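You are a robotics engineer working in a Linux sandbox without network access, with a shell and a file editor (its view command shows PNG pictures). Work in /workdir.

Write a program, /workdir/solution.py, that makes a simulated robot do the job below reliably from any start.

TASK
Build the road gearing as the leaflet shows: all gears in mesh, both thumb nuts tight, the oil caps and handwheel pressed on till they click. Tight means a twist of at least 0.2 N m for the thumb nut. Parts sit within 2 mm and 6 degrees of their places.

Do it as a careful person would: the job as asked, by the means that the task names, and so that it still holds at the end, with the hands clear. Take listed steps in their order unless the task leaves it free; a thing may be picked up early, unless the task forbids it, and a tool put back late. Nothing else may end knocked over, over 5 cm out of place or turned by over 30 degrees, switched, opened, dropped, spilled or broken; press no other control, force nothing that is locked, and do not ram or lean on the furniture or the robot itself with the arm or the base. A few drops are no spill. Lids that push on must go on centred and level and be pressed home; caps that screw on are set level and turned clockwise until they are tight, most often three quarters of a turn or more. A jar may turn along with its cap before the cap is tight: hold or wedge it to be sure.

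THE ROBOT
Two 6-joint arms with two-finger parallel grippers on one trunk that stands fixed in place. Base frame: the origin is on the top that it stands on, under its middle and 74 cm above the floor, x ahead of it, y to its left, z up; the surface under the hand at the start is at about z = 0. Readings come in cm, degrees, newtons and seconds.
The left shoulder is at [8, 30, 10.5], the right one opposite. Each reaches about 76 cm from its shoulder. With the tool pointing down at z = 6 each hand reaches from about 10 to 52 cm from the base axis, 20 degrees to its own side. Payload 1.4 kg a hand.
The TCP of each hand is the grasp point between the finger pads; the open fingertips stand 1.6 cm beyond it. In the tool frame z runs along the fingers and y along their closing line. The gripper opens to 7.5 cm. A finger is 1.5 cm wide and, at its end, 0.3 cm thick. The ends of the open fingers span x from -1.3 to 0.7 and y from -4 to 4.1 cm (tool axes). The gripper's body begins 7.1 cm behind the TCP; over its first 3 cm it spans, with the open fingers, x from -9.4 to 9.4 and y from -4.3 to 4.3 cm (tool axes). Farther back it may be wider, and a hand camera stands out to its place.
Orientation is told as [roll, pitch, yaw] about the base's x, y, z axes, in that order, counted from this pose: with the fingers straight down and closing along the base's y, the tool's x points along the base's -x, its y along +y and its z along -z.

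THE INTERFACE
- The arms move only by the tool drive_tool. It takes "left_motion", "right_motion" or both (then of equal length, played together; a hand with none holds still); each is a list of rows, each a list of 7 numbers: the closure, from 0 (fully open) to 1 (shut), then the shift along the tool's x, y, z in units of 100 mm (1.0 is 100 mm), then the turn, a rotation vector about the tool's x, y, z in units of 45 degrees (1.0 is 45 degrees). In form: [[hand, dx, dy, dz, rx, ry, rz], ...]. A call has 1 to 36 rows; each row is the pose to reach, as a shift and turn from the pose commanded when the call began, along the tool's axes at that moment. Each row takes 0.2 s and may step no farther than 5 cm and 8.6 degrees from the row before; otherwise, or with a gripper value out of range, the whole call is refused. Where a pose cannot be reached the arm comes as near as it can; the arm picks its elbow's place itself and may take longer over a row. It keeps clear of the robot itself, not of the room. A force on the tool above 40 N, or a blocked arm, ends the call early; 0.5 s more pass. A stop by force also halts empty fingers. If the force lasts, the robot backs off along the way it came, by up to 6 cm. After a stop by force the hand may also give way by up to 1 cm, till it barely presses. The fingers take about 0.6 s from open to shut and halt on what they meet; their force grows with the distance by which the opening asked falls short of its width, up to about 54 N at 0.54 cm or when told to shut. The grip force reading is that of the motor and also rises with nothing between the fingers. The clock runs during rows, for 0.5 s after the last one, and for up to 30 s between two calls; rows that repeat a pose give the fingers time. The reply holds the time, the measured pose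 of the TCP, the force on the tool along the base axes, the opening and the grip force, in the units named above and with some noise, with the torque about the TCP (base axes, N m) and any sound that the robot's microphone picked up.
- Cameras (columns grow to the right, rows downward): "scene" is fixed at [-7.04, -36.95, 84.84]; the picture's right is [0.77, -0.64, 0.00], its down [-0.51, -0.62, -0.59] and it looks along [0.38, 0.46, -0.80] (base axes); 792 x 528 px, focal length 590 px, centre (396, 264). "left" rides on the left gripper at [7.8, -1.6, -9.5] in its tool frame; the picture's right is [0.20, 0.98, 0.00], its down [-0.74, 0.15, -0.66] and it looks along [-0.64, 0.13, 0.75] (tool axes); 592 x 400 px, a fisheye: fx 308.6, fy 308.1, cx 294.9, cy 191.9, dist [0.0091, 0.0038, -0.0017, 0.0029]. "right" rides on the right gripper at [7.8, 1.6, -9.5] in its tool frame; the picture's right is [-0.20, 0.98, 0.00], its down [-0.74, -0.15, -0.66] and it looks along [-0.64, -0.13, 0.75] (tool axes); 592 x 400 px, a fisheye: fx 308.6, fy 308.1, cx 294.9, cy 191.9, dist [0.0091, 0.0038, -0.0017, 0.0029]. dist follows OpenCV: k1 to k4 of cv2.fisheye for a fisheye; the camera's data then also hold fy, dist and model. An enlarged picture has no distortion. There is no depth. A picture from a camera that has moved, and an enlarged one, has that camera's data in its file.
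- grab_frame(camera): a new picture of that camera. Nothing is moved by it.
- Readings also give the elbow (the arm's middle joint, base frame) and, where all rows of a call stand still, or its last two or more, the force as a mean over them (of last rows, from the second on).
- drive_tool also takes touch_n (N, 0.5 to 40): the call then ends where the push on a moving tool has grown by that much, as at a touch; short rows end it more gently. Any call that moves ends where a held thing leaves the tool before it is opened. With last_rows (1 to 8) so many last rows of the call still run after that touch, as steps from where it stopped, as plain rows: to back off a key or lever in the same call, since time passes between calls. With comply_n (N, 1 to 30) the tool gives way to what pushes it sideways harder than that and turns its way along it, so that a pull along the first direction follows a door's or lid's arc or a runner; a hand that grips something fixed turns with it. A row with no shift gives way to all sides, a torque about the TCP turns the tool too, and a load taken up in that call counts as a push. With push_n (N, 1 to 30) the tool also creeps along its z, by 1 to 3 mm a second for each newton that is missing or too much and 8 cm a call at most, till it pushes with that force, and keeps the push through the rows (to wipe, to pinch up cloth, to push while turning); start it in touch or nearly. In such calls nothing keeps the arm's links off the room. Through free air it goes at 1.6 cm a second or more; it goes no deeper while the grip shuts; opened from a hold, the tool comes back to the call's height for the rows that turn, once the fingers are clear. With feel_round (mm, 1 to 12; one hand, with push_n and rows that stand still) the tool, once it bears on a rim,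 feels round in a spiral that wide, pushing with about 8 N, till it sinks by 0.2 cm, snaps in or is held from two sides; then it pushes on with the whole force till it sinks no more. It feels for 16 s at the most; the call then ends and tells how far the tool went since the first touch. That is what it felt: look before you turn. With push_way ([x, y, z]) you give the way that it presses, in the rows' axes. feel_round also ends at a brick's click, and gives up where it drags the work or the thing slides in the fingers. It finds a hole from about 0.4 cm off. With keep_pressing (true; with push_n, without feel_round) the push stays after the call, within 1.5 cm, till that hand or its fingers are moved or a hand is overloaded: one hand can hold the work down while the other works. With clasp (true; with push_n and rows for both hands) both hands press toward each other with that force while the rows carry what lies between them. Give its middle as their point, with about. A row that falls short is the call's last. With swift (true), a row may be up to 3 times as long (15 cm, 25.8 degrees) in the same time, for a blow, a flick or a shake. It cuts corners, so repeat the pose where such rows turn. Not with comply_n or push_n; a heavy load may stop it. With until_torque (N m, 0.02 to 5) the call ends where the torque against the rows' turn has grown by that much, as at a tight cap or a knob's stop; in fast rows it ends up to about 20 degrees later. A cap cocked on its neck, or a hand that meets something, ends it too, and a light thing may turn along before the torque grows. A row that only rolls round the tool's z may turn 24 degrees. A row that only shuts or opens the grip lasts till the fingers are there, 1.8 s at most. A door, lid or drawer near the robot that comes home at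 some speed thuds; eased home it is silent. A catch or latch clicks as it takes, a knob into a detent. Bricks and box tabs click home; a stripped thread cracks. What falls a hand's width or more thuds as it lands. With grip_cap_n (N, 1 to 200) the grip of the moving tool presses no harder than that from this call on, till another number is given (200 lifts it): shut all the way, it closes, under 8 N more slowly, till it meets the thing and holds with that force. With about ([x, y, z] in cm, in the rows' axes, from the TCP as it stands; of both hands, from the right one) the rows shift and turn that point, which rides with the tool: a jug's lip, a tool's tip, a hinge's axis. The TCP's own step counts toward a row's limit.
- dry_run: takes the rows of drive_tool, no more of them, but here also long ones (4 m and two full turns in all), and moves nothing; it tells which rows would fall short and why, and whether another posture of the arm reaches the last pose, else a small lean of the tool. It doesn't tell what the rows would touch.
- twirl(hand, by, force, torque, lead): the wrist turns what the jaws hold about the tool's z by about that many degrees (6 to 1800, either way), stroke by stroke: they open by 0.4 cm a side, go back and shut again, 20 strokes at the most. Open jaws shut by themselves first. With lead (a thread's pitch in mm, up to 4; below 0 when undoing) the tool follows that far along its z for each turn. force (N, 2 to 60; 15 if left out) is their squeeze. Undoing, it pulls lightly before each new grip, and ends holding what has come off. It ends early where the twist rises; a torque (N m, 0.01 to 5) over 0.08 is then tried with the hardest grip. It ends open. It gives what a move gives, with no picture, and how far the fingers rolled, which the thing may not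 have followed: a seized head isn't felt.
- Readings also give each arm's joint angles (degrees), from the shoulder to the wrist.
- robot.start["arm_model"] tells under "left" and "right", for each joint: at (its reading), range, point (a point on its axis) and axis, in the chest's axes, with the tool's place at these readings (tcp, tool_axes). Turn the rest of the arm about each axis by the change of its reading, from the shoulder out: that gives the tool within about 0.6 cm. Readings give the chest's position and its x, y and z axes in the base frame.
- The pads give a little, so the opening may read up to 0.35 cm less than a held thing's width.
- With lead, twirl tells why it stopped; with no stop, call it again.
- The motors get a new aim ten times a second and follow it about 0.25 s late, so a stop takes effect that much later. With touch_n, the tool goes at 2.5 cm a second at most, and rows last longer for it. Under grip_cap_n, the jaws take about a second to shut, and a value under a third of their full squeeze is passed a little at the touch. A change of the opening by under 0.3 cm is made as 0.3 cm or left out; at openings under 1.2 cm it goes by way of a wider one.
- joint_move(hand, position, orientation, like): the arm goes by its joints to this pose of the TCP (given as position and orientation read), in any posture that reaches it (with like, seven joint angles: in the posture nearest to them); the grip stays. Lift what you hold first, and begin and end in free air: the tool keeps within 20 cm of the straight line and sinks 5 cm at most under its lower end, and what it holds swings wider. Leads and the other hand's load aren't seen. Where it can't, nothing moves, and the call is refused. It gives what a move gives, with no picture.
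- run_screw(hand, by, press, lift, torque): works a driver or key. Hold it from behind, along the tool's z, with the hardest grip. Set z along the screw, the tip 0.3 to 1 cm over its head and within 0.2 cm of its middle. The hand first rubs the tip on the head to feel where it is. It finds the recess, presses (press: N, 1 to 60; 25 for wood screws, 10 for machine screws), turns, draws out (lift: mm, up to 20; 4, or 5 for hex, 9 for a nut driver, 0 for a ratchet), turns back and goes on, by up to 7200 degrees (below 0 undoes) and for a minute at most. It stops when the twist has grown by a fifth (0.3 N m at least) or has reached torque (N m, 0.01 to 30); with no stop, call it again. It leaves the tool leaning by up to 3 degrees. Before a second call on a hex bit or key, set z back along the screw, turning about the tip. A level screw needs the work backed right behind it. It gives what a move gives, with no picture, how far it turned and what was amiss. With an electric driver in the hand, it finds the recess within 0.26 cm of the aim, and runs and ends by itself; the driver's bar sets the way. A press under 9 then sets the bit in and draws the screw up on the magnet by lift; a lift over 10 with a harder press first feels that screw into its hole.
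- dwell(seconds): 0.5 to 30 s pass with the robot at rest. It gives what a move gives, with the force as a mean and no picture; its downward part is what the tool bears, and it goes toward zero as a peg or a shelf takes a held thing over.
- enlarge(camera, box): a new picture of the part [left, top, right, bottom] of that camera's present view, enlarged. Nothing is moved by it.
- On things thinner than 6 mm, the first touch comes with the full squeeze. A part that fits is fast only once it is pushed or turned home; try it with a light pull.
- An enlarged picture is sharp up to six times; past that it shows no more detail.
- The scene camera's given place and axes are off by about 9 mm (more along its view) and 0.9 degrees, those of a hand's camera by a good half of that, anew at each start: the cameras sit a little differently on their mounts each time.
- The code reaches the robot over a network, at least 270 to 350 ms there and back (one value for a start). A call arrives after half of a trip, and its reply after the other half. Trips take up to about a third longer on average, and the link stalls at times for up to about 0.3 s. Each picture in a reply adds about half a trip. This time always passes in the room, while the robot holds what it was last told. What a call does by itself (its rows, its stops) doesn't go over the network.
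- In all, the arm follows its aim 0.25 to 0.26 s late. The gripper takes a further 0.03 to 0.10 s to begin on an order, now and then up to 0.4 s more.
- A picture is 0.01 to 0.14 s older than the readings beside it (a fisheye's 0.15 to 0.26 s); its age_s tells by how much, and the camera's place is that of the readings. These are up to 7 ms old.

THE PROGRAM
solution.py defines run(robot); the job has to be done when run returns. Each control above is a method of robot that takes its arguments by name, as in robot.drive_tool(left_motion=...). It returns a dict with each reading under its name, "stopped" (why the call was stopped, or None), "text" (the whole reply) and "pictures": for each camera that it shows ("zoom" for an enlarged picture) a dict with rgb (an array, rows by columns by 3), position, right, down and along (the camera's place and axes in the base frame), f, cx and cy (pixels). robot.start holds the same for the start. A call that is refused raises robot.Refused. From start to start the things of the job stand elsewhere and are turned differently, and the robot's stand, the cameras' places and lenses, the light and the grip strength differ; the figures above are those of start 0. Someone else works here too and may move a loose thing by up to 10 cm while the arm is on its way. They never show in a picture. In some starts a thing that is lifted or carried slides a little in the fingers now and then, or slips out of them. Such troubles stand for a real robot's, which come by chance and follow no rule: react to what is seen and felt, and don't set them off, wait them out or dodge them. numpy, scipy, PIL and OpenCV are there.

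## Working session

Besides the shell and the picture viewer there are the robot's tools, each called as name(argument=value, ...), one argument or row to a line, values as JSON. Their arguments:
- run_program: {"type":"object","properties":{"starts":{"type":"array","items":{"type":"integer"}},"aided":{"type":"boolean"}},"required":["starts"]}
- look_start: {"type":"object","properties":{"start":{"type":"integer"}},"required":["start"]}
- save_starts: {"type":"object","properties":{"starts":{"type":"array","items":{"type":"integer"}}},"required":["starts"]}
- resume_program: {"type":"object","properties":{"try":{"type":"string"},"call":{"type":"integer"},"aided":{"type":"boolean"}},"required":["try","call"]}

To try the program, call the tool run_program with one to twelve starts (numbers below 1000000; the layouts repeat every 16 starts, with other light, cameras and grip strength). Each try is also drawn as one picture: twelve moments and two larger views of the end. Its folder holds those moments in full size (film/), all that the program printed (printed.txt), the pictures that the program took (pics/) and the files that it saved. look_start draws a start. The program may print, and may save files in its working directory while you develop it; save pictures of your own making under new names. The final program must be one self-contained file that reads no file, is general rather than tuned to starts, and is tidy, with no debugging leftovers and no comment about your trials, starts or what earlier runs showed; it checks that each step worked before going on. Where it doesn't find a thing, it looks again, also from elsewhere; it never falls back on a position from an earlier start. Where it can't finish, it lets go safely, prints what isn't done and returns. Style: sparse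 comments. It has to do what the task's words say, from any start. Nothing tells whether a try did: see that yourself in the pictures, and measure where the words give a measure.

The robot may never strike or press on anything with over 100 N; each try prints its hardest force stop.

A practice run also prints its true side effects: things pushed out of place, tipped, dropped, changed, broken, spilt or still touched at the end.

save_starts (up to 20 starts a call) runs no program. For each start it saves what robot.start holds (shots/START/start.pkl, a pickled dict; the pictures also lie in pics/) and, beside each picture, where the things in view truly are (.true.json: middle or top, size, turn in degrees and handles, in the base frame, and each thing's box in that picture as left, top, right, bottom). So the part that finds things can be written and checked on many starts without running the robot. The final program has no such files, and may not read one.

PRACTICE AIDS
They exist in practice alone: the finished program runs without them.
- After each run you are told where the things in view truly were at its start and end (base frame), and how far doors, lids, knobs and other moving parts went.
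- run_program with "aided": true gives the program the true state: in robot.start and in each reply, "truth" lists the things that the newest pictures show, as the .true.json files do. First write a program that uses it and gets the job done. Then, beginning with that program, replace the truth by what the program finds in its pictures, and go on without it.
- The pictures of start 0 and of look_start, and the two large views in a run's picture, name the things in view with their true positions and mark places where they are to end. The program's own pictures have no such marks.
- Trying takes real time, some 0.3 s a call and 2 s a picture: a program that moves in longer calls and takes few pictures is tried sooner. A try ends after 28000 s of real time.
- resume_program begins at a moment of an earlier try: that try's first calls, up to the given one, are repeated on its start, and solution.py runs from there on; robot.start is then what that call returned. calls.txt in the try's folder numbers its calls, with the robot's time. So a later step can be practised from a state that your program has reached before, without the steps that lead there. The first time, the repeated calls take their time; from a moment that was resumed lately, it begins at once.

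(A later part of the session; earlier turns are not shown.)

```bash
cd /workdir && cat src/58_bench.py exp/devlib.py exp/full.py
```

```text
# ---------------------------------------------------------------- what lies on the bench

BED_MARKS = Solid([drum(1.19, 2.6, 3.6, 0, y) for y in BUSH_Y] + [drum(0.4, 2.6, STUD_TOP, 0, y) for y in STUD_Y]
                  + [drum(0.6, 2.6, 3.0, x, y) for x, y, _ in BOLTS])
BED = Solid([slab([0, 0, 0.95], [5.4, 15.8, 0.95]), slab([0, 0, 1.3], [*PLATE[:2], 1.3])]) + BED_MARKS
TABLE = Solid([slab([0, 0, -10], [200, 200, 10])])
REST = Solid([slab([0, 0, 0.15], [0.75, 10, 0.15])] + [slab([0, y, 0.6], [2, 0.7, 0.6]) for y in (-10.2, 10.2)])
LEAN = pose(spin(EY, 35 * DEG))
LEAFLET = (Solid([slab([0.5, 0, 15], [0.5, 21, 15])]).at(LEAN)
           + Solid([slab([x, 0, (x - 1.5) * 0.7], [1.5, 21, (x - 1.5) * 0.7]) for x in np.arange(4.5, 18, 3)]))


def sheet_at(z, half):
    return Solid([slab([0, 0, z], [*half[:2], 0])])


def find_bed(view, middle, half, turns):
    """The bed's pose, roughly, where a view puts it."""
    chart = Chart(view, [*middle[:2], PLATE[2]], half, 0.5)
    area, T = chart.scan([(sheet_at(PLATE[2], PLATE), 2 * ramp(redness(chart.rgb), 0.2, 0.1) - 1)], turns)
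    return T if area > 40 else None


def lies(kind, T):
    return kind is BRIDGE or abs(T[2, 2]) < 0.9


def long_axes(kind, T):
    """Level axes with x along a lying part."""
    return spin(EZ, heading(T[:3, 1 if kind is BRIDGE else 2])) if lies(kind, T) else np.eye(3)


def reversed_pose(kind, T):
    return turned(T, apply(T, kind.middle), EZ, np.pi)


def touch_down(kind, T, way, solid):
    """Slides a part along a rising way, and tips a long one, to the lowest pose in which it rests on the solid."""
    steps, solid, best = np.arange(-3, 4, 0.05)[:, None] * way / way[2], solid.widened(-0.35), (np.inf, T)
    for drop in np.arange(-1.0, 1.01, 0.2) if lies(kind, T) and kind.extent > 3 else [0.0]:
        S = turned(T, apply(T, kind.middle), long_axes(kind, T)[:, 1], drop / kind.extent)
        clear = solid.distance(apply(S, kind.skin) + steps[:, None], 0.5).min(1) > -0.02
        if clear.any():
            best = min(best, (steps[clear.argmax(), 2] + 0.1 * abs(drop), shifted(S, steps[clear.argmax()])), key=lambda b: b[0])
    return best[1]


@functools.cache
def postures(kind):
    """Sets of poses, round the origin, in which a part may come to rest."""
    if kind is BRIDGE:
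        return [yaws(3) @ pose(p=[0, -kind.middle[1], 0.6])]
    sets = [np.eye(4)[None]]
    for tilt in (101.7, 70) if kind is PINION else () if kind in (DOUBLE, FINAL, WHEEL, NUT) else (90,):
        T = pose(spin(EY, tilt * DEG)) @ pose(p=-kind.middle)
        T = shifted(T, -apply(T, kind.skin)[:, 2].min() * EZ)
        sets.append(yaws(10 if kind.height > 4 else 20, 180 if kind.two_ended else 360) @ T)
    return sets


class Bench:
    """What is known of the table: the furniture, the parts, and where it was seen to be bare."""

    def __init__(self, robot):
        self.robot, self.arms = robot, [Arm(robot, 'left'), Arm(robot, 'right')]
        self.parts, self.furniture, self.marks = [], BED, BED_MARKS
        self.decks = [(PLATE[2], sheet_at(PLATE[2], PLATE))]
        self.scene = self.rest = self.cells = self.bare = None
        self.fence, self.last_seen = Solid([]), {}

    def things(self, *without):
        carried = [a.load for a in self.arms]
        return sum((p.kind.solid.at(p.T) for p in self.parts if p not in without and p not in carried), Solid([]))

    def solid(self, *without):
        return TABLE + self.fence + self.furniture + self.things(*without)

    def robot_solid(self):
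        return sum((arm_solid(a) + stand_solid(a) for a in self.arms), Solid([]))

    def blocker(self, view, part=None):
        """The function that tells which world points would hide a part from a view."""
        solid, arm = TABLE + self.furniture + self.things(part), view.arm
        if arm is None:
            return lambda X: solid.distance(X, 0.05) < -0.05
        tool = view.T @ inv(arm.mount())
        if arm.load not in (None, part):
            solid += arm.load.kind.solid.at(tool @ arm.hold)
        return lambda X: (solid.distance(X, 0.05) < -0.05) | in_fingers(apply(inv(tool), X), arm.gap, 0.05)

    def missing(self):
        """The kinds of which too few are known. One of two look-alikes stands in for the other."""
        spare = {kind: sum(p.kind is kind for p in self.parts) - n for kind, n in KIT.items()}
        return [kind for kind, n in spare.items() if n < 0 and n + max(spare.get(RIVAL.get(kind), 0), 0) < 0]

    def in_range(self, P):
        x, y, _ = np.moveaxis(apply(inv(self.arms[0].station), P), -1, 0)
        return (x > -1) & (x < 62) & (np.abs(y) < 53)

    def scene_view(self, X=None, margin=0.0):
        """The scene camera's picture, or an enlarged one of the points X."""
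        if X is None:
            view = View(self.robot.grab_frame(camera='scene')['pictures']['scene'])
        else:
            uv, size = self.scene.project(X), np.array([self.scene.w, self.scene.h])
            pad = margin * self.scene.scale(np.mean(X, 0))
            box = [*np.clip(uv.min(0) - pad, 0, size - 30), *np.clip(uv.max(0) + pad, 30, size)]
            view = View(self.robot.enlarge(camera='scene', box=[int(b) for b in box])['pictures']['zoom'])
        if self.scene is not None:
            view.T = self.scene.T
            view.hidden = view.cover(self.robot_solid(), 0.8 * view.scale(0 * EZ))
        return view

    def find_station(self):
        """Finds the bed, and by it where the robot and the scene camera stand in the world."""
        self.scene = self.scene_view()
        rough = find_bed(self.scene, [30, 0], 45, yaws(5))
        if rough is None:
            raise Trouble('the bed is not to be seen')
        view, fits = self.scene_view(apply(rough, grid([-6, 6], [-17, 17], [PLATE[2]]))), []
        for turn in yaws(180, 360):
            view.T = inv(rough @ turn) @ self.scene.read
            J = np.stack([untwist(inv(view.T) @ twist(1e-4 * d) @ view.T) / 1e-4 for d in np.diag([1, 1, 0, 0, 0, 3 * DEG])], 1)
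            fits.append(sight_bed(view, np.diag([1, 1, 1.5, DEG, DEG, DEG]) ** 2 + J @ J.T, [20, 12, 7, 4, 2.5, 2]))
        self.scene.T = max(fits, key=lambda f: f.support).T
        bed = self.scene.read @ inv(self.scene.T)
        for arm in self.arms:
            arm.station = inv(pose(spin(EZ, heading(bed[:3, 0])), bed[:3, 3] * [1, 1, 0]))

    def chart(self, view, middle=(0, 0, 0), half=64, step=0.25):
        """A chart of what a view shows beside the known things."""
        chart = Chart(view, middle, half, step)
        covered = chart.stamp(self.furniture, 0.35)
        chart.seen &= ~chart.stamp(self.things() + self.marks, 0.25) & self.in_range(chart.P)
        chart.sort_colours(~covered)
        chart.open = chart.seen & ~covered
        chart.shows['red'] *= ~chart.stamp(BED, 0.6)
        chart.shows['yellow'] *= np.where(covered, chart.shows['gold'], 1)
        return chart

    def find_furniture(self):
        """Finds the leaflet on its stand, the block with the axles and pillars, the bridge and its rest."""
        view, ahead = self.scene_view(), heading(self.arms[0].station[:3, 0]) / DEG
        chart = self.chart(view, apply(self.arms[0].station, [45, 0, 0]), 45, 0.4)
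        paper = chart.shows['grey'] - chart.shows['bare']
        area, T = chart.scan([(Solid([slab([0, 0, 1], [0, 21, 1])]).at(LEAN), paper), (Solid([slab([-0.8, 0, 0], [0.8, 21, 0])]), -paper)],
                             yaws(2, ahead + 31, ahead - 30))
        if area > 45:
            self.furniture, self.marks = self.furniture + LEAFLET.at(T), self.marks + LEAFLET.at(T)
        self.find_block(view)
        self.explore(view, self.scene_view, [BRIDGE])
        for bridge in (p for p in self.parts if p.kind is BRIDGE):
            chart = self.chart(self.scene_view(bridge.centre[None], 22), bridge.centre * [1, 1, 0], 22, 0.15)
            area, T = chart.scan([(REST, (chart.shows['wood'] - chart.shows['bare']) * chart.open)], yaws(3))
            self.rest = T if area > 12 else pose(long_axes(BRIDGE, bridge.T) @ spin(EZ, np.pi / 2), bridge.centre * [1, 1, 0])
            self.furniture += REST.at(self.rest)
            bridge.T = touch_down(BRIDGE, bridge.T, view.T[:3, 3] - bridge.centre, self.solid(bridge))
            log('rest', area, T[:2, 3], heading(T[:3, 0]) / DEG)

    def find_block(self, view):
        chart = self.chart(view, 2 * EZ, 64, 0.4)
        area, T = chart.scan([(sheet_at(2, BLOCK.half), (chart.shows['wood'] - 0.5 * chart.shows['bare']) * chart.open)], yaws(4))
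        if area < 40:
            return
        close = self.scene_view(apply(T, grid([-12.5, 12.5], [-6, 6], [0, 7])), 2.5)
        fit = max((locate(close, BLOCK, T @ turn, [2, 2, 0, 0, 0, 0.08], [1.5, 1.5, 0.01, 0.001, 0.001, 0.1], self.blocker(close), effort=1500)
                   for turn in yaws(180, 360)), key=lambda f: f.score)
        log('block', area, fit.T[:2, 3], heading(fit.T[:3, 0]) / DEG, fit.score)
        self.furniture, self.marks = self.furniture + BLOCK.solid.at(fit.T), self.marks + BLOCK.marks.at(fit.T)
        self.decks.append((2.0, sheet_at(2, BLOCK.half).at(fit.T)))
        self.parts += [Part(kind, pose(p=p)) for kind, feet in ((AXLE, BLOCK.axles), (PILLAR, BLOCK.pillars)) for p in apply(fit.T, feet)]

    def explore(self, view, enlarged, kinds=tuple(KIT)):
        """Identifies what a view shows beside the known things; enlarged(points, margin) gives closer pictures."""
        chart = self.chart(view)
        self.cells, bare = chart.P, swell(chart.open & (chart.shows['bare'] > 0.3), 1) & chart.open
        self.bare = bare if self.bare is None else self.bare | bare
        odd = chart.seen & (sum(chart.shows[c] for c in {c for kind in kinds for c in kind.colours}) > 0.5)
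        count, labels = cv2.connectedComponents(np.uint8(swell(swell(odd, -1), 2)))
        blobs = [chart.P[(labels == k) & odd] for k in range(1, count)]
        for X in sorted((X for X in blobs if 0.8 < len(X) * chart.step ** 2 < 150), key=lambda X: norm(X.mean(0)))[:25]:
            if not set(kinds) & set(self.missing()):
                break
            middle = (X.min(0) + X.max(0)) / 2
            half = max(norm(X - middle).max() + 3, 7)
            close = enlarged(middle[None], half)
            for _ in range(0 if close is None else 4):
                part = self.identify(close, X, middle, half, kinds)
                if part is None:
                    break
                self.parts.append(part)

    def identify(self, view, X, middle, half, kinds):
        """The part that best explains what is still unknown near the table points X, or None."""
        chart = self.chart(view, middle, half, 0.1)
        blob = np.zeros((chart.n, chart.n), bool)
        blob[tuple(np.clip((X - chart.P[0, 0])[:, 1::-1] / chart.step + 0.5, 0, chart.n - 1).astype(int).T)] = True
        blob, eye = swell(blob, 8) & chart.seen, view.T[:3, 3]
        odd = blob & (sum(chart.shows[c] for c in ('red', 'green', 'yellow', 'grey')) > 0.5)
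        level = next((z for z, top in self.decks if (chart.stamp(top) & odd).sum() > 0.85 * odd.sum()), 0.0)
        kinds = [k for k in kinds if k not in (AXLE, PILLAR) or k in self.missing()]
        matches = {k: np.max([chart.shows[c] for c in k.colours], 0) * blob for k in kinds}
        plain, guesses = chart.shows['bare'] * chart.open, []

        def likeness(kind, T):
            """How well the part's outline at T holds its colours in and keeps them out."""
            inner, whole = chart.stamp(kind.matt.at(T)), chart.stamp(kind.solid.at(T), 0.1)
            if not inner.any() or view.shows(view.project(chart.P[inner])).mean() < 0.8:
                return 0.0
            lit = matches[kind] * (1 - chart.shows['yellow'] + chart.shows['gold']).clip(0, 1)
            return float(((matches[kind] - plain)[inner].sum() - 1.5 * lit[swell(whole, 5) & ~whole].sum()) / inner.sum())
        for kind in (k for k in kinds if matches[k].sum() * chart.step ** 2 > 0.7):
            for turns in postures(kind):
                area, T = chart.scan([(kind.matt, matches[kind] - plain)], turns)
                guesses.append((likeness(kind, T) + 0.1 * np.log(max(area, 0.1)), shifted(T, (eye - T[:3, 3]) * level / eye[2]), kind))
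        guesses = sorted((g for g in guesses if g[0] > 0.3), key=lambda g: -g[0])[:6]
        best, merit = None, 0.55
        for weight, T, kind in (g for g in guesses if g[0] > guesses[0][0] - 0.4):
            fit = self.fit_loose(view, kind, T, 0.4, self.blocker(view), True)
            worth = fit.score + 0.5 * likeness(kind, fit.T) - 0.12 * (kind is not PINION and lies(kind, T) != (kind in (CAP, BRIDGE)))
            log('    guess', kind.name, 'lies' if lies(kind, T) else '', weight, fit.score, worth)
            note('guess', view, kind, fit)
            if fit.score > 0.28 and worth > merit and self.things().distance(apply(fit.T, kind.middle)) > 0:
                best, merit = Part(kind, fit.T), worth
        if best and (best.kind.extent > 3 and lies(best.kind, best.T) or self.furniture.distance(apply(best.T, best.kind.skin)).min() < -0.6):
            best.T = touch_down(best.kind, best.T, eye - best.centre, self.solid())
        log('  found', best and best.kind.name, best.centre if best else middle, merit)
        note('identify', chart, best, guesses)
        return best

    def fit_loose(self, view, kind, T, reach, blocked, unsure=False):
        """Fits a loose part near T; if its posture is unsure, also reversed and leaning."""
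        starts, span, doubt = [T], [reach, reach, 0, 0, 0, 0], [reach, reach, 0.1, 0.01, 0.01, 0.001]
        axes, centre = long_axes(kind, T), apply(T, kind.middle)
        if kind is BRIDGE:
            span[5], doubt[2:] = 0.05, [0.5, 0.25, 0.04, 0.1]
            starts += [turned(T, centre, axes[:, 0], roll) for roll in (-0.4, 0.4) if unsure]
        elif lies(kind, T):
            span[5], doubt[5] = 0.2, 0.2
            if kind.extent > 2.5:
                span[4], doubt[2], doubt[4] = 0.2 * unsure, 0.3, 0.15
        if unsure and lies(kind, T) and not kind.two_ended:
            starts += [reversed_pose(kind, S) for S in starts]
        return max((locate(view, kind, S, span, doubt, blocked, axes) for S in starts), key=lambda f: f.score)


import pickle, time, os, traceback, signal, threading
BORN, LAST, LIMIT = time.time(), [time.time()], [4500]
class Overdue(BaseException): pass
def watchdog(*a):
    if time.time() - LAST[0] > 400 or time.time() - BORN > LIMIT[0]:
        log('WATCHDOG', ''.join(traceback.format_stack(a[1])[-8:])); save(); os._exit(3)
def guard():
    try: signal.signal(signal.SIGALRM, watchdog); signal.setitimer(signal.ITIMER_REAL, 10, 10)
    except ValueError:
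        import sys; me = threading.get_ident()
        def loop():
            while True: time.sleep(10); watchdog(0, sys._current_frames()[me])
        threading.Thread(target=loop, daemon=True).start()
LOG, JOB = [], [None]
def log(*a):
    if a[0] == 'TROUBLE': a = (*a, [f'{f.name}:{f.lineno}' for f in traceback.extract_tb(a[1].__traceback__)][1:])
    with open('log.txt', 'a') as f: print(*[(np.round(np.asarray(x, float), 2) + 0).tolist() if isinstance(x, (np.ndarray, float, np.floating)) or isinstance(x, list) and x and isinstance(x[0], float) else x for x in a], file=f)
def note(tag, v, kind=None, fit=None):
    if tag in ('identify',): return
    job = JOB[0]; arm = v.arm; d = dict(tag=tag, f=v.f, c=v.c, k=v.k, T=v.T, read=v.read, q=getattr(v, 'q', None), kind=kind and kind.name, fit=fit and fit.T, score=fit and fit.score, call=job and job.robot.n)
    same = next((e for e in LOG[-8:] if e.get('id') == id(v) and e['sum'] == float(v.img[::9, ::9].sum())), None)
    d.update(id=id(v), sum=float(v.img[::9, ::9].sum()), rgb=same['rgb'] if same else cv2.imencode('.jpg', v.img.astype(np.uint8), [1, 95, cv2.IMWRITE_JPEG_SAMPLING_FACTOR, cv2.IMWRITE_JPEG_SAMPLING_FACTOR_444])[1])
    if arm: d.update(h=arm.name, gap=arm.gap, tool=arm.T, mount=arm.mount(), lens=arm.lens, hold=arm.hold, load=arm.load and arm.load.kind.name)
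    if job: d.update(parts=[(p.kind.name, p.T, bool(p.seat)) for p in job.parts])
    LOG.append(d)
    if tag != 'guess': log('   #%d' % (len(LOG) - 1), tag)
def save():
    pickle.dump(LOG, open('log.pkl', 'wb'))
class Counted:
    def __init__(self, robot, n=0): guard(); self.r, self.n, self.start, self.Refused, self.t, self.last = robot, n, robot.start, robot.Refused, 0, None
    def __getattr__(self, name):
        f = getattr(self.r, name)
        def call(**k):
            self.n += 1; LAST[0] = time.time(); out = f(**k); LAST[0] = time.time(); self.t = out.get('t', self.t); self.last = out
            if out.get('heard'): log('   HEARD', out['heard'], 'call', self.n)
            return out
        return call
KINDS_BY_NAME = {k.name: k for k in KIT}
class Pk(pickle.Pickler):
    def persistent_id(self, o):
        if isinstance(o, Counted): return 'robot'
        if isinstance(o, (Turned, Bridge)): return 'kind:' + o.name
        if isinstance(o, type) and globals().get(o.__name__) is o: return 'cls:' + o.__name__
        if isinstance(o, np.ndarray) and o.ndim == 3 and o.size > 500000: return 'cells' if o.dtype == float else 'img:%d:%d' % o.shape[:2]
def checkpoint(job, name):
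    for a in job.arms: a.reply = {k: v for k, v in a.reply.items() if k != 'pictures'}
    job.calls = job.robot.n
    Pk(open(f'state_{name}.pkl', 'wb')).dump(job); log('CHECKPOINT', name, 'call', job.robot.n, 't', job.robot.t, 'real', round(time.time() - BORN))
def restore(robot, path):
    class Up(pickle.Unpickler):
        def persistent_load(self, p):
            if p == 'cells': m = np.arange(-256, 257) * .25; return np.stack([*np.meshgrid(m, m), np.zeros((513, 513))], -1)
            if p[:4] == 'img:': return np.zeros((*map(int, p.split(':')[1:]), 3), np.float32)
            return robot if p == 'robot' else KINDS_BY_NAME[p[5:]] if p[:5] == 'kind:' else globals()[p[4:]]
    return Up(open(path, 'rb')).load()
def inventory(job): log('PARTS', [(p.kind.name, p.centre.round(1).tolist(), 'lies' if lies(p.kind, p.T) else '') for p in job.parts if not p.seat], 'missing', [k.name for k in job.missing()])
_complete = Job.complete
def complete(self, seat):
    k = self.seats.index(seat); checkpoint(self, k)
    if k == 0: inventory(self)
    _complete(self, seat)
Job.complete = complete
def run(robot):
    robot = Counted(robot)
    try:
        if robot.start.get('t', 0) > 5:
            job = restore(robot, open('/workdir/resume.txt').read().strip()); robot.n = job.calls
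            robot.start = dict(pickle.load(open(os.path.dirname(open('/workdir/resume.txt').read().strip()) + '/start.pkl', 'rb')))
            pickle.dump(robot.start, open('start.pkl', 'wb'))
        else:
            job = Job(robot); pickle.dump({k: v for k, v in robot.start.items()}, open('start.pkl', 'wb'))
        JOB[0] = job
        job.build(); checkpoint(job, 'end')
        log('END', 'ALL DONE' if all(s.done for s in job.seats) else 'NOT DONE', 't', robot.t, 'calls', robot.n)
    except Exception: log(traceback.format_exc())
    save()
```

```bash
cd /workdir && sed -n 1,290p src/60_hands.py
```

```text
# ---------------------------------------------------------------- moving about and looking

class Lookout(Bench):
    """Moves the arms clear of all things, and looks with their cameras."""

    def other(self, arm):
        return self.arms[arm is self.arms[0]]

    def stance(self, arm, swing=48, bends=(-12, 78, 62)):
        return np.array([np.sign(arm.root[1, 3]) * swing, *bends, 0, 0]) * DEG

    def park(self, arm):
        if np.abs(arm.q - self.stance(arm)).max() > 3 * DEG:
            self.go(arm, self.stance(arm), make_way=False)

    def go(self, arm, q, margin=1.3, make_way=True):
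        other = self.other(arm)
        if make_way:
            self.park(other)
        stops = find_route(arm, q, self.solid() + arm_solid(other).widened(1.2), margin)
        arm.shunned.append(q)
        if stops is None:
            raise Trouble(f'there is no clear way for the {arm.name} arm')
        arm.travel(stops, 3.0 if arm.load else 4.0)
        arm.shunned.pop()

    @contextlib.contextmanager
    def arms_aside(self):
        """Swings the parked arms to where they hide least from the scene camera."""
        view = View(self.robot.start['pictures']['scene'])
        uv = view.project(grid(np.arange(2, 58, 2), np.arange(-46, 48, 2), [1]))
        for arm in self.arms:
            stances = [self.stance(arm, swing, bends) for bends in ((-12, 78, 62), (12, 52, 65)) for swing in (48, 22, 70, 90, 115)]
            hidden = [view.sample(uv, view.cover(arm_solid(arm, q).at(inv(arm.station))))[view.inside(uv)].mean() for q in stances]
            arm.travel([stances[np.argmin(hidden + 0.003 * np.arange(len(stances)))]])
        try:
            yield
        finally:
            for arm in self.arms:
                arm.travel([self.stance(arm)])

    def survey(self):
        """Gets to know the bench and the arms."""
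        for arm in self.arms:
            arm.travel([arm.inverse(tool_pose(arm.T[:3, 3] + [-8, 0, 3], 0, -5 * DEG)), self.stance(arm)])
        with self.arms_aside():
            self.find_station()
            self.find_furniture()
            self.explore(self.scene_view(), self.scene_view)
        self.set_fence()
        for arm in self.arms:
            self.calibrate(arm)
        self.mind_each_other()
        self.sweep()

    def mind_each_other(self):
        for arm, other in (self.arms, self.arms[::-1]):
            arm.beside = arm_solid(other, self.stance(other)).widened(1.5)

    def set_fence(self):
        """Keeps the arms over the area that the job's own things take up."""
        station = self.arms[0].station
        P = apply(inv(station), [np.zeros(3), *(p.centre for p in self.parts)])
        far, left, right = max(P[:, 0].max() + 10, 66), max(P[:, 1].max() + 10, 55), min(P[:, 1].min() - 10, -55)
        self.fence = Solid([slab([far + 20, 0, 40], [20, 150, 40]), slab([40, left + 20, 11], [60, 20, 11]),
                            slab([40, right - 20, 11], [60, 20, 11])]).at(station)

    def calibrate(self, arm):
        """Looks at the bed from several postures to learn where the hand truly is."""
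        s = scatter(4000)
        poses = tool_pose(s[:, :3] * [10.5, 22, 3.2] + [-2.5, 0, 16.7], s[:, 3] * np.pi, s[:, 4] * 35 * DEG)
        uv = arm.first.pixels(apply(inv(poses @ arm.mount()), grid([-4, 4], [-14, 0, 14], [PLATE[2]])))
        Q = arm.inverse(poses[(arm.first.inside(uv, 15) & (uv[..., 1] < 0.58 * arm.first.h)).sum(1) >= 5])
        Q = Q[arm.slack(Q) > 3 * DEG]
        Q = Q[(room(arm, Q, self.solid(), FULL_GAP) > 2.5) & (self_room(arm, Q, FULL_GAP) > 3)]
        tried, views = [], []
        while len(arm.sightings) < 7 and len(tried) < min(14, len(Q)):
            novelty = np.min([norm(Q - q) for q in tried], 0) if tried else -norm(Q - np.median(Q, 0))
            tried.append(Q[novelty.argmax()])
            with contextlib.suppress(Trouble):
                self.go(arm, tried[-1], 3.0)
                views.append(arm.picture())
                arm.localise(views[-1])
                note('calibrate', views[-1])
        if len(arm.sightings) < 3:
            raise Trouble(f'the {arm.name} hand could not make out the bed')
        arm.sight_fingers(views)
        arm.calibrate()
        log('calibrated', arm.name, len(tried), arm.mount_seen is not None, arm.error[:6] / DEG, arm.error[6:9], arm.error[12:])

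    def stand_over(self, target, distance, shun=None):
        """Brings a hand's camera to look down on the target, if need be from elsewhere than the place shun."""
        A = grid(around(24), np.arange(-45, 46, 15) * DEG, np.arange(-30, 31, 15) * DEG, [1, 1.35])
        R, options = spin(EZ, A[:, 0]) @ spin(EY, A[:, 1]) @ spin(EX, A[:, 2]) @ DOWN, []
        for arm in self.arms:
            poses = pose(R, target) @ pose(p=-apply(arm.mount(), distance * A[:, 3:] * unit([0, -0.3, 1])))
            eye, Q = apply(poses, arm.mount()[:3, 3]), arm.inverse(poses)
            cost = reach_costs(arm, poses, self.solid().widened(1.0), np.full(len(R), FULL_GAP), (0.0, -1.0)) + 2 * A[:, 3]
            cost += 8 * (1 - unit(eye - target)[:, 2]) + 0.4 * np.abs(Q - arm.q).max(1) + 0.5 * (arm is not self.active())
            cost += 0 if shun is None else 5 * (norm(eye - shun) < 0.5 * distance)
            options += [(cost[k], arm, Q[k]) for k in np.argsort(cost)[:4] if cost[k] < np.inf]
        for _, arm, q in sorted(options, key=lambda o: o[0]):
            with contextlib.suppress(Trouble):
                arm.opening = FULL_GAP
                self.go(arm, q)
                return arm
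        raise Trouble('no hand can look there')

    def active(self):
        return max(self.arms, key=lambda arm: np.abs(arm.q - self.stance(arm)).max())

    def explore_with(self, arm):
        def masked(view):
            if view is not None:
                limbs = Solid(arm_solid(arm).slabs[:2])
                view.hidden = view.cover(limbs + arm_solid(self.other(arm)) + sum(map(stand_solid, self.arms), Solid([])), 4)
                return arm.shade(view)
        view = masked(arm.picture())
        note('explore', view)
        self.explore(view, lambda X, margin: masked(arm.zoom(X[0], margin)))

    def sweep(self, wanted=tuple(KIT), near=None):
        """Looks with the hands' cameras wherever the table has not been seen bare, till the wanted kinds are all known."""
        P = self.cells
        weight = self.in_range(P) * np.exp(-(norm(P) / 35) ** 2 if near is None else -norm(P - near) / 12)
        for _ in range(14):
            if not set(wanted) & set(self.missing()):
                return
            known = self.furniture + self.things() + sum(map(stand_solid, self.arms), Solid([]))
            unseen = swell(~self.bare & (known.distance(P + 0.2 * EZ, 1.0) > 0.3), -2) * weight
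            hope = cv2.GaussianBlur(np.float32(np.sqrt(cv2.GaussianBlur(unseen, (0, 0), 6))), (0, 0), 8) * (unseen > 0)
            if hope.max() <= 0:
                return
            target = P.reshape(-1, 3)[hope.argmax()]
            weight = weight * np.where(norm(P - target) < 6, 0.02, 1)
            log('sweep', target, [kind.name for kind in self.missing()])
            with contextlib.suppress(Trouble):
                self.explore_with(self.stand_over(target, 26))

    def search(self, kind, near):
        """Looks anew for a kind of part that is not where it was thought to be."""
        for arm in self.arms:
            self.park(arm)
        self.bare = None
        with self.arms_aside():
            self.explore(self.scene_view(), self.scene_view)
        self.sweep([kind], near)

    def sight(self, arm):
        """Corrects the arm's pose by the bridge once that is mounted, else by the bed."""
        view = arm.shade(arm.picture())
        bridge = next((p for p in self.parts if p.kind is BRIDGE and p.seat), None)
        if bridge:
            start = view.T = arm.forward(view.q) @ arm.mount()
            fit = refine(view, bridge.T, start, 2 * arm.camera_doubt(view.q), outline_of(BRIDGE, view, self.blocker(view, bridge)),
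                         [8, 5, 3, 2, 1.5], noise=0.7)
            log('  bridge', fit.count, fit.support)
        if bridge and fit.count > 40 and fit.support > 0.3:
            arm.seen_at(view, bridge.T @ inv(fit.T) @ start)
        else:
            arm.localise(view)
        log('  sight', arm.fix[:3, 3], rotvec(arm.fix[:3, :3]) / DEG)
        note('sight', view)

    def close_view(self, arm, kind, T, margin):
        view = arm.picture() if kind is BRIDGE else arm.zoom(apply(T, kind.middle), kind.extent + margin)
        if view is None:
            raise Trouble(f'the {kind.name} is out of view')
        return view

    def recheck(self, arm, part, unsure=False):
        """Measures a loose part from close by; one that isn't there is forgotten."""
        view = self.close_view(arm, part.kind, part.T, 2.5)
        kinds = [part.kind] + [RIVAL[k] for k in [part.kind] if k in RIVAL and not part.sure]
        fits = [self.fit_loose(view, kind, part.T, 1.0, self.blocker(view, part), unsure) for kind in kinds]
        best = int(np.argmax([fit.score - 0.03 * k for k, fit in enumerate(fits)]))
        note('look', view, kinds[best], fits[best])
        log('  look', [fit.score for fit in fits], apply(fits[best].T, part.kind.middle) - part.centre)
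        if fits[best].score < 0.3:
            self.forget(part)
            raise Trouble(f'the {part.kind.name} is not where it was')
        part.kind, part.T, part.sure = kinds[best], fits[best].T, True
        return view

    def forget(self, part):
        self.parts.remove(part)
        self.last_seen[part.kind] = part.centre * [1, 1, 0]

    def inspect(self, part):
        """Looks at a loose part from above, where it shows how it lies."""
        arm = self.stand_over(part.centre, 24 if part.kind is BRIDGE else 16)
        view = self.recheck(arm, part, True)
        if part.kind.extent > 3:
            part.T = touch_down(part.kind, part.T, view.T[:3, 3] - part.centre, self.solid(part))


# ---------------------------------------------------------------- taking and putting

@dataclass
class Way:
    """How an arm can hold a part at pose T: for each grasp a cost and the tool's pose."""
    arm: Arm
    T: np.ndarray
    cost: np.ndarray
    poses: np.ndarray
    spare: float


@dataclass
class Plan:
    """One grasp that takes a part from the pose start to goal, which is a seat's or a spare place on the table."""
    arm: Arm
    part: Part
    start: np.ndarray
    goal: np.ndarray
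    width: float
    pick: np.ndarray
    place: np.ndarray
    cost: float
    hold: np.ndarray
    opening: float
    seat: Seat = None


def hover_lift(kind, T, poses, least):
    return np.maximum(apply(T, kind.skin)[:, 2].max() + 1.4 - apply(poses, TIP * EZ)[..., 2], least)


def equivalents(kind, T):
    """The same pose with the upper end on top (either, if it lies) and x in the plumb plane through the axis."""
    if kind is BRIDGE:
        return [T]
    ends = [T, T @ pose(spin(EX, np.pi), kind.height * EZ)][:1 + kind.two_ended]
    if not lies(kind, T):
        return [max(ends, key=lambda S: S[2, 2])]
    across = [unit(np.cross(EZ, S[:3, 2])) for S in ends]
    return [pose(np.stack([np.cross(y, S[:3, 2]), y, S[:3, 2]], 1), S[:3, 3]) for S, y in zip(ends, across)]


def carried_over(kind, before, after, T):
    """A tool pose moved along with a part."""
    if kind is BRIDGE:
        return after @ inv(before) @ T
    a, b = before[:3, 2], after[:3, 2]
    return pose(aligning(a, b * np.sign(a @ b)), apply(after, kind.middle)) @ pose(p=-apply(before, kind.middle)) @ T


def way_to_hold(arm, kind, T, solid, least_lift, spare, wanted=True):
    grasps = grasps_of(kind)
    poses = T @ (np.eye(4)[None] if kind is BRIDGE else SPINS)[None] @ grasps.G[:, None]
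    usable = (np.abs(poses[..., 2, 1]) < (0.55 if kind is BRIDGE else 0.16)) & (poses[..., 2, 2] < 0.1) & np.reshape(wanted, (-1, 1))
    P, costs = poses[usable], np.full(usable.shape, np.inf)
    lift = hover_lift(kind, T, P, least_lift)
    gaps = np.broadcast_to(np.minimum(grasps.width[:, None] + spare, FULL_GAP), usable.shape)[usable]
    slant = np.minimum((np.arccos(-P[:, 2, 2].clip(-1, 1)) / (35 * DEG)) ** 2, 2.5)
    costs[usable] = reach_costs(arm, P, solid, gaps, (0.0, lift, lift / 2)) + slant + 4 * np.abs(P[:, 2, 1]) * (kind is not BRIDGE)
    return Way(arm, T, costs.min(1), poses[np.arange(len(poses)), costs.argmin(1)], spare)


def odd_grasps(kind, T, spare):
    """Tool poses strewn widely over a part at T. With each: how the shut fingers hold it, the width, the opening and a cost."""
    s = scatter(12000)
    point = apply(T, np.take(kind.grips, np.arange(len(s)), mode='wrap')[:, None] * EZ)
    widths = np.take([kind.width(z) for z in kind.grips], np.arange(len(s)), mode='wrap')
    yaw, askew, endwise = s[:, 0] * np.pi, 0 * widths, (s[:, 5] > 0.5) & (kind is CAP) & lies(kind, T)
    if lies(kind, T):
        askew = s[:, 6] * 32 * DEG * (kind is CAP) * ~endwise
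        yaw = heading(T[:3, 2]) + np.pi * (s[:, 0] > 0) + askew + np.pi / 2 * endwise
        point[endwise], widths[endwise] = apply(T, kind.middle), kind.height
    roll, pitch = s[:, 1] * np.where(lies(kind, T) & ~endwise, 20, 7) * DEG, (50 * s[:, 2] - 8) * DEG
    R = spin(EZ, yaw) @ spin(EX, roll) @ spin(EY, pitch) @ DOWN
    poses = pose(R, point) @ pose(p=-PAD - np.stack([0.3 * s[:, 3] * ~endwise, 0 * yaw, 0.2 + 0.2 * s[:, 4]], 1))
    holds = inv(poses) @ pose(spin(EZ, askew), point) @ pose(p=-point) @ T
    openings = np.round((widths + spare + 1.1 * np.abs(askew)) * 5) / 5
    costs = (pitch / (35 * DEG)) ** 2 + 4 * np.abs(roll) + 2 * np.abs(askew) + endwise + np.abs(s[:, 3]) * 0.5 + 0.7 * s[:, 4]
    for opening in np.unique(openings):
        some, hand = np.flatnonzero(openings == opening), balls(opening)
        costs[some[(kind.solid.at(T).distance(apply(poses[some], hand[:, :3]), 4.0) - hand[:, 3]).min(1) < 0.03]] = np.inf
    return (a[costs < np.inf] for a in (poses, holds, widths, openings, costs))


def cheapest(plans):
    return min(filter(None, plans), key=lambda plan: plan.cost, default=None)


def best_plan(part, takes, puts):
    """The cheapest grasp that one of the takes shares with a put of the same arm, or None."""
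    grasps, plans = grasps_of(part.kind), []
    for take, put in itertools.product(takes, puts):
        cost = take.cost + put.cost + grasps.cost
```

```bash
cd /workdir && sed -n 291,540p src/60_hands.py
```

```text
        k = cost.argmin()
        if take.arm is put.arm and cost[k] < np.inf:
            plans.append(Plan(take.arm, part, take.T, put.T, grasps.width[k], take.poses[k], put.poses[k], cost[k],
                              inv(grasps.G[k]), grasps.width[k] + take.spare + 0.1))
    return cheapest(plans)


class Hands(Lookout):
    """Takes parts, carries them and puts them down."""

    def takes(self, part, solid):
        for spare in (1.1, 0.6):
            ways = [way_to_hold(arm, part.kind, T, solid, self.way_out(part), spare)
                    for arm in self.arms for T in equivalents(part.kind, part.T)]
            ways = [way for way in ways if way.cost.min() < np.inf]
            if ways:
                break
        return ways

    def way_out(self, part):
        """How far a part must be lifted to come free."""
        on_pin = part.kind not in (AXLE, PINION) and BED.distance(part.centre * [1, 1, 0] + 3 * EZ) < 0.3
        return max(3.0, 11.2 - part.T[2, 3]) if on_pin else 3.0

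    def spare_places(self, part):
        """Poses for a part on the bare table, the roomy ones near the bed first."""
        kind, step = part.kind, 12
        known = self.furniture + self.things(part) + sum(map(stand_solid, self.arms), self.fence)
        P = self.cells[::step, ::step][swell(self.bare, -4 * min(kind.extent + 0.5, 4))[::step, ::step]]
        if kind is BRIDGE:
            turns = yaws(45, 360)
        else:
            sets = postures(kind)[kind is CAP:2 if lies(kind, part.T) else 1] or postures(kind)[:1]
            turns = np.concatenate([poses[::max(len(poses) // 9, 1)] for poses in sets])
        poses = (pose(p=P)[:, None] @ turns).reshape(-1, 4, 4)
        space = known.distance(apply(poses, kind.skin[::3]), 5.0).min(1)
        cost = norm(poses[:, :2, 3]) / 6 - space + 2 * scatter(len(poses))[:, 0]
        poses = list(poses[space > 2.0][np.argsort(cost[space > 2.0])])
        if kind is BRIDGE and self.rest is not None and norm(part.centre - self.rest[:3, 3] - 1.6 * EZ) > 0.6:
            rests = self.rest @ yaws(180, 360) @ pose(p=1.2 * EZ)
            poses = [T for T in rests if self.things(part).distance(apply(T, kind.skin)).min() > 0.5] + poses
        return poses

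    def relay(self, part, takes, onward):
        """The best plan to put a part down elsewhere; onward tells what it costs to go on from there."""
        solid, found = self.solid(part), []
        for T in self.spare_places(part)[:120]:
            rest = onward(T)
            if rest < np.inf:
                plan = best_plan(part, takes, [way_to_hold(w.arm, part.kind, T, solid, 3.0, 0.8, w.cost < np.inf) for w in takes])
                if plan:
                    plan.cost = 0.5 * plan.cost + rest + 3
                    found.append(plan)
            if len(found) == 6:
                break
        return cheapest(found)

    def resting_place(self, arm, part, hold, gap, onward=lambda T: 0):
        """A spare place for a part that is held so, and the tool's pose there."""
        solid, found = self.solid(part), []
        for goal in self.spare_places(part)[:120]:
            poses = goal @ (np.eye(4)[None] if part.kind is BRIDGE else SPINS) @ inv(hold)
            poses = poses[(np.abs(poses[:, 2, 1]) < 0.4) & (poses[:, 2, 2] < 0.1)]
            cost = reach_costs(arm, poses, solid, np.full(len(poses), min(gap + 0.8, FULL_GAP)), (0.0, 3.5)) + 2 * poses[:, 2, 2]
            if cost.min(initial=np.inf) < np.inf:
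                found.append((0.5 * cost.min() + min(onward(goal), 30), goal, poses[cost.argmin()]))
            if sum(f[0] < 20 for f in found) == 6:
                break
        return min(found, key=lambda f: f[0])[1:] if found else (None, None)

    def rescue(self, part, give, onward=lambda T: 0, without=None):
        """A plan that takes a part from an awkward place by any grasp at all, give nearer to other things than usual."""
        kind, plans = part.kind, []
        T = equivalents(kind, part.T)[0]
        poses, holds, widths, openings, costs = odd_grasps(kind, T, 0.7 - give)
        lift, solid = hover_lift(kind, T, poses, self.way_out(part) - 1), self.solid(part, without).widened(-give)
        for arm in self.arms:
            cost = costs + 2 * reach_costs(arm, poses, solid, openings, (0.0, lift, lift / 2), give)
            k = cost.argmin()
            if cost[k] < np.inf:
                goal, place = self.resting_place(arm, part, holds[k], widths[k], onward)
                plans += [] if goal is None else [Plan(arm, part, T, goal, widths[k], poses[k], place, cost[k], holds[k], openings[k])]
        return cheapest(plans)

    def unblock(self, part, give):
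        """A plan that moves away a loose neighbour which keeps the fingers from a part, or None."""
        def gap_to(other, T=None):
            return other.kind.solid.at(other.T if T is None else T).distance(part.centre, 12.0)
        for other in sorted((p for p in self.parts if p is not part and not p.seat and gap_to(p) < 7), key=gap_to):
            if self.takes(part, self.solid(part, other)) or part.kind is not BRIDGE and self.rescue(part, give, without=other):
                def onward(T):
                    return 0 if gap_to(other, T) > 8 else np.inf
                plan = self.relay(other, self.takes(other, self.solid(other)), onward)
                if plan:
                    return plan
        return None

    def plan(self, parts, seat):
        """The next move that brings one of the parts toward the seat, or None."""
        kind, takes, puts = seat.kind, {}, {}
        for part in parts:
            solid = self.solid(part)
            takes[part] = self.takes(part, solid)
            puts[part] = [way_to_hold(arm, kind, seat.T, solid, seat.entry - seat.z + 1.5, 0.8, grasps_of(kind).pitch > -50) for arm in self.arms]

        def onward(part, T):
            plan = best_plan(part, [way_to_hold(w.arm, kind, T, self.solid(part), 3.0, 1.1, w.cost < np.inf) for w in puts[part]], puts[part])
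            return plan.cost if plan else np.inf
        best = cheapest(best_plan(part, takes[part], puts[part]) for part in parts)
        if best:
            best.seat = seat
            if best.cost < 8 or best.part.moves >= 2:
                return best
        for part in sorted(filter(takes.get, parts), key=lambda p: p.moves):
            best = cheapest((best, self.relay(part, takes[part], functools.partial(onward, part))))
            if best:
                return best
        for give, part in itertools.product((0.0, 0.15, 0.3), parts):
            best = kind is not BRIDGE and self.rescue(part, give, functools.partial(onward, part)) or self.unblock(part, give)
            if best:
                log('RESCUE', give, best.part.kind.name, 'opening', best.opening, 'width', best.width)
                return best
        return None

    def fetch(self, plan):
        """Takes the part as planned. False if a closer look calls for a new plan."""
        arm, part, kind = plan.arm, plan.part, plan.part.kind
        lift = hover_lift(kind, part.T, plan.pick, self.way_out(part) - 1) * EZ
        while arm.slack(arm.inverse(shifted(plan.pick, lift + 0.5 * EZ))) > 3 * DEG and lift[2] < self.way_out(part):
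            lift = lift + 0.5 * EZ
        arm.opening = min(plan.opening, FULL_GAP)
        self.go(arm, arm.inverse(shifted(plan.pick, lift)))
        known = part.sure
        self.recheck(arm, part)
        pick = carried_over(kind, plan.start, part.T, plan.pick)
        if part.kind is not kind or not known and norm(pick[:3, 3] - plan.pick[:3, 3]) > 0.7:
            return False
        arm.settle(shifted(pick, lift * 0.8), PAD, 0.15, 2)
        for touch in (9, 13):
            arm.move(pick, pace=1.0, touch_n=touch)
            if norm(arm.T[:3, 3] - pick[:3, 3]) < 0.18:
                break
        log('  descent', arm.T[:3, 3] - pick[:3, 3], 'F', arm.get('contact_force'))
        if norm(arm.T[:3, 3] - pick[:3, 3]) < 0.5:
            arm.grip(0, 200 if kind is BRIDGE else 30)
        log('  gap', arm.gap, 'of', plan.width, 'force', arm.get('finger_force'), arm.get('contact_force'))
        if abs(arm.gap - plan.width + 0.1) > 0.38:
            arm.grip(plan.opening)
            arm.move(shifted(arm.T, lift), free=False)
            self.forget(part)
            raise Trouble(f'the fingers missed the {kind.name}')
        # The closing fingers centre the part between them.
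        arm.load, arm.held_gap, arm.hold = part, arm.gap, inv(arm.T) @ pick @ plan.hold
        arm.hold[1, 3] -= (inv(arm.T) @ pick)[1, 3]
        if kind.wheels:
            arm.hold = arm.hold @ pose(spin(EZ, heading((inv(arm.T @ arm.hold) @ part.T)[:3, 0])))
        part.moves += 1
        arm.move(shifted(pick, lift), free=False)
        return True

    def study_hold(self, arm):
        """Measures how the load sits in the fingers."""
        part, kind = arm.load, arm.load.kind
        view = self.close_view(arm, kind, arm.T @ arm.hold, 1.2)
        tool, best = view.T @ inv(arm.mount()), None
        for slack in (1.0, 3.0):
            fit = locate(view, kind, tool @ arm.hold, slack * np.array([0.4, 0.1, 0.4, 0.02, 0.08, 0.02]),
                         slack * np.array([0.15, 0.06, 0.12, 0.012, 0.05, 0.012]), self.blocker(view, part), tool[:3, :3], int(700 * slack))
            best = fit if best is None or fit.score > best.score + 0.05 else best
            if best.score > 0.45:
                break
        note('hold', view, kind, best)
        log('  hold', best.score, 'foot', (inv(tool) @ best.T)[:3, 3] - arm.hold[:3, 3], 'turn', rotvec((inv(tool) @ best.T @ inv(arm.hold))[:3, :3]) / DEG)
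        if best.score > 0.22:
            arm.hold = inv(tool) @ best.T

    def aimed(self, arm, T, like, mate=None):
        """The tool pose near like that holds the load at T; mate is the heading wanted for one of its teeth."""
        kind, held = arm.load.kind, like @ arm.hold
        if kind is BRIDGE:
            return T @ inv(arm.hold)
        R = aligning(held[:3, 2], T[:3, 2]) @ held[:3, :3]
        if mate is not None:
            R = spin(EZ, wrap(mate - heading(R[:, 0]), 2 * np.pi / kind.wheels[0][0])) @ R
        return pose(R, T[:3, 3]) @ inv(arm.hold)

    def lower(self, arm, T, within, touches=(7, 10, 12)):
        """Lowers the load till the tool is at T or it bears on something. Gives the height that is left."""
        for k, touch in enumerate(touches):
            arm.move(shifted(T, -(0.25 + 0.3 * k) * EZ), pace=0.5, touch_n=touch, free=False, rest=2)
            left = ((arm.T - T) @ arm.hold)[2, 3]
            log('  lower', ((arm.T - T) @ arm.hold)[:3, 3], 'F', arm.get('contact_force'), 'M', arm.get('moment'))
            if left < within:
                break
        return left

    def wiggle(self, arm, T, radius):
        """Rubs the load round in a spiral, turning it to and fro, while the tool aims at T."""
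        a, foot = np.linspace(0, 1, 60), (T @ arm.hold)[:3, 3]
        size = radius * np.sin(np.pi * a) ** 0.5
        poses = turned(T, foot, EZ, size * np.sin(6 * np.pi * a) / max(arm.load.kind.extent, 3))
        arm.trace(np.concatenate([[arm.T], shifted(poses, size[:, None] * ring(4 * np.pi * a))]), pace=0.25, free=False)

    def rise(self, arm):
        """Lifts the hand and its load straight up till they are clear."""
        poses = shifted(arm.T, np.arange(0, 10, 0.5)[:, None] * EZ)
        Q = arm.inverse(poses @ inv(arm.fix))
        Q = Q[np.cumprod(arm.slack(Q) > DEG) > 0]
        best = np.minimum(room(arm, Q, self.solid(), arm.gap, True), 1.0).argmax() if len(Q) else 0
        if best:
            arm.move(poses[best], pace=1.0, free=False)

    def open_wide(self, arm):
        solid = self.solid()
        arm.grip(next((gap for gap in (FULL_GAP, 6.0, 4.5) if room(arm, arm.q[None], solid, gap)[0] > 0.3), arm.opening))

    def let_go(self, arm, T, lift=3.0):
        """Opens the fingers from the load, which is taken to stay at T, and lifts them clear."""
        part, arm.load = arm.load, None
        part.T = T
        arm.command = arm.command @ twist(0.6 * untwist(inv(arm.command) @ arm.reading()))
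        arm.drive([arm.command] * 2)
        arm.grip(arm.gap + 1.0)
        arm.move(shifted(arm.T, hover_lift(part.kind, T, arm.T, lift) * EZ), pace=1.0, free=False)

    def set_down(self, arm, goal, like):
        part = arm.load
        self.go(arm, arm.inverse(shifted(like, hover_lift(part.kind, goal, like, 3.0) * EZ)))
        self.study_hold(arm)
        T = self.aimed(arm, goal, like)
        arm.settle(shifted(T, 0.9 * EZ), PAD, 0.2, 2)
        self.lower(arm, T, 0.05, (5, 7))
        part.sure = False
        self.let_go(arm, shifted(goal, ((arm.T - T) @ arm.hold)[:3, 3] * [1, 1, 0]))

    def put_away(self, arm):
        """Frees a hand of its load on some spare place."""
        goal, place = self.resting_place(arm, arm.load, arm.hold, arm.gap)
        if goal is None:
            raise Trouble(f'there is no place for the {arm.load.kind.name}')
        self.set_down(arm, goal, place)
```

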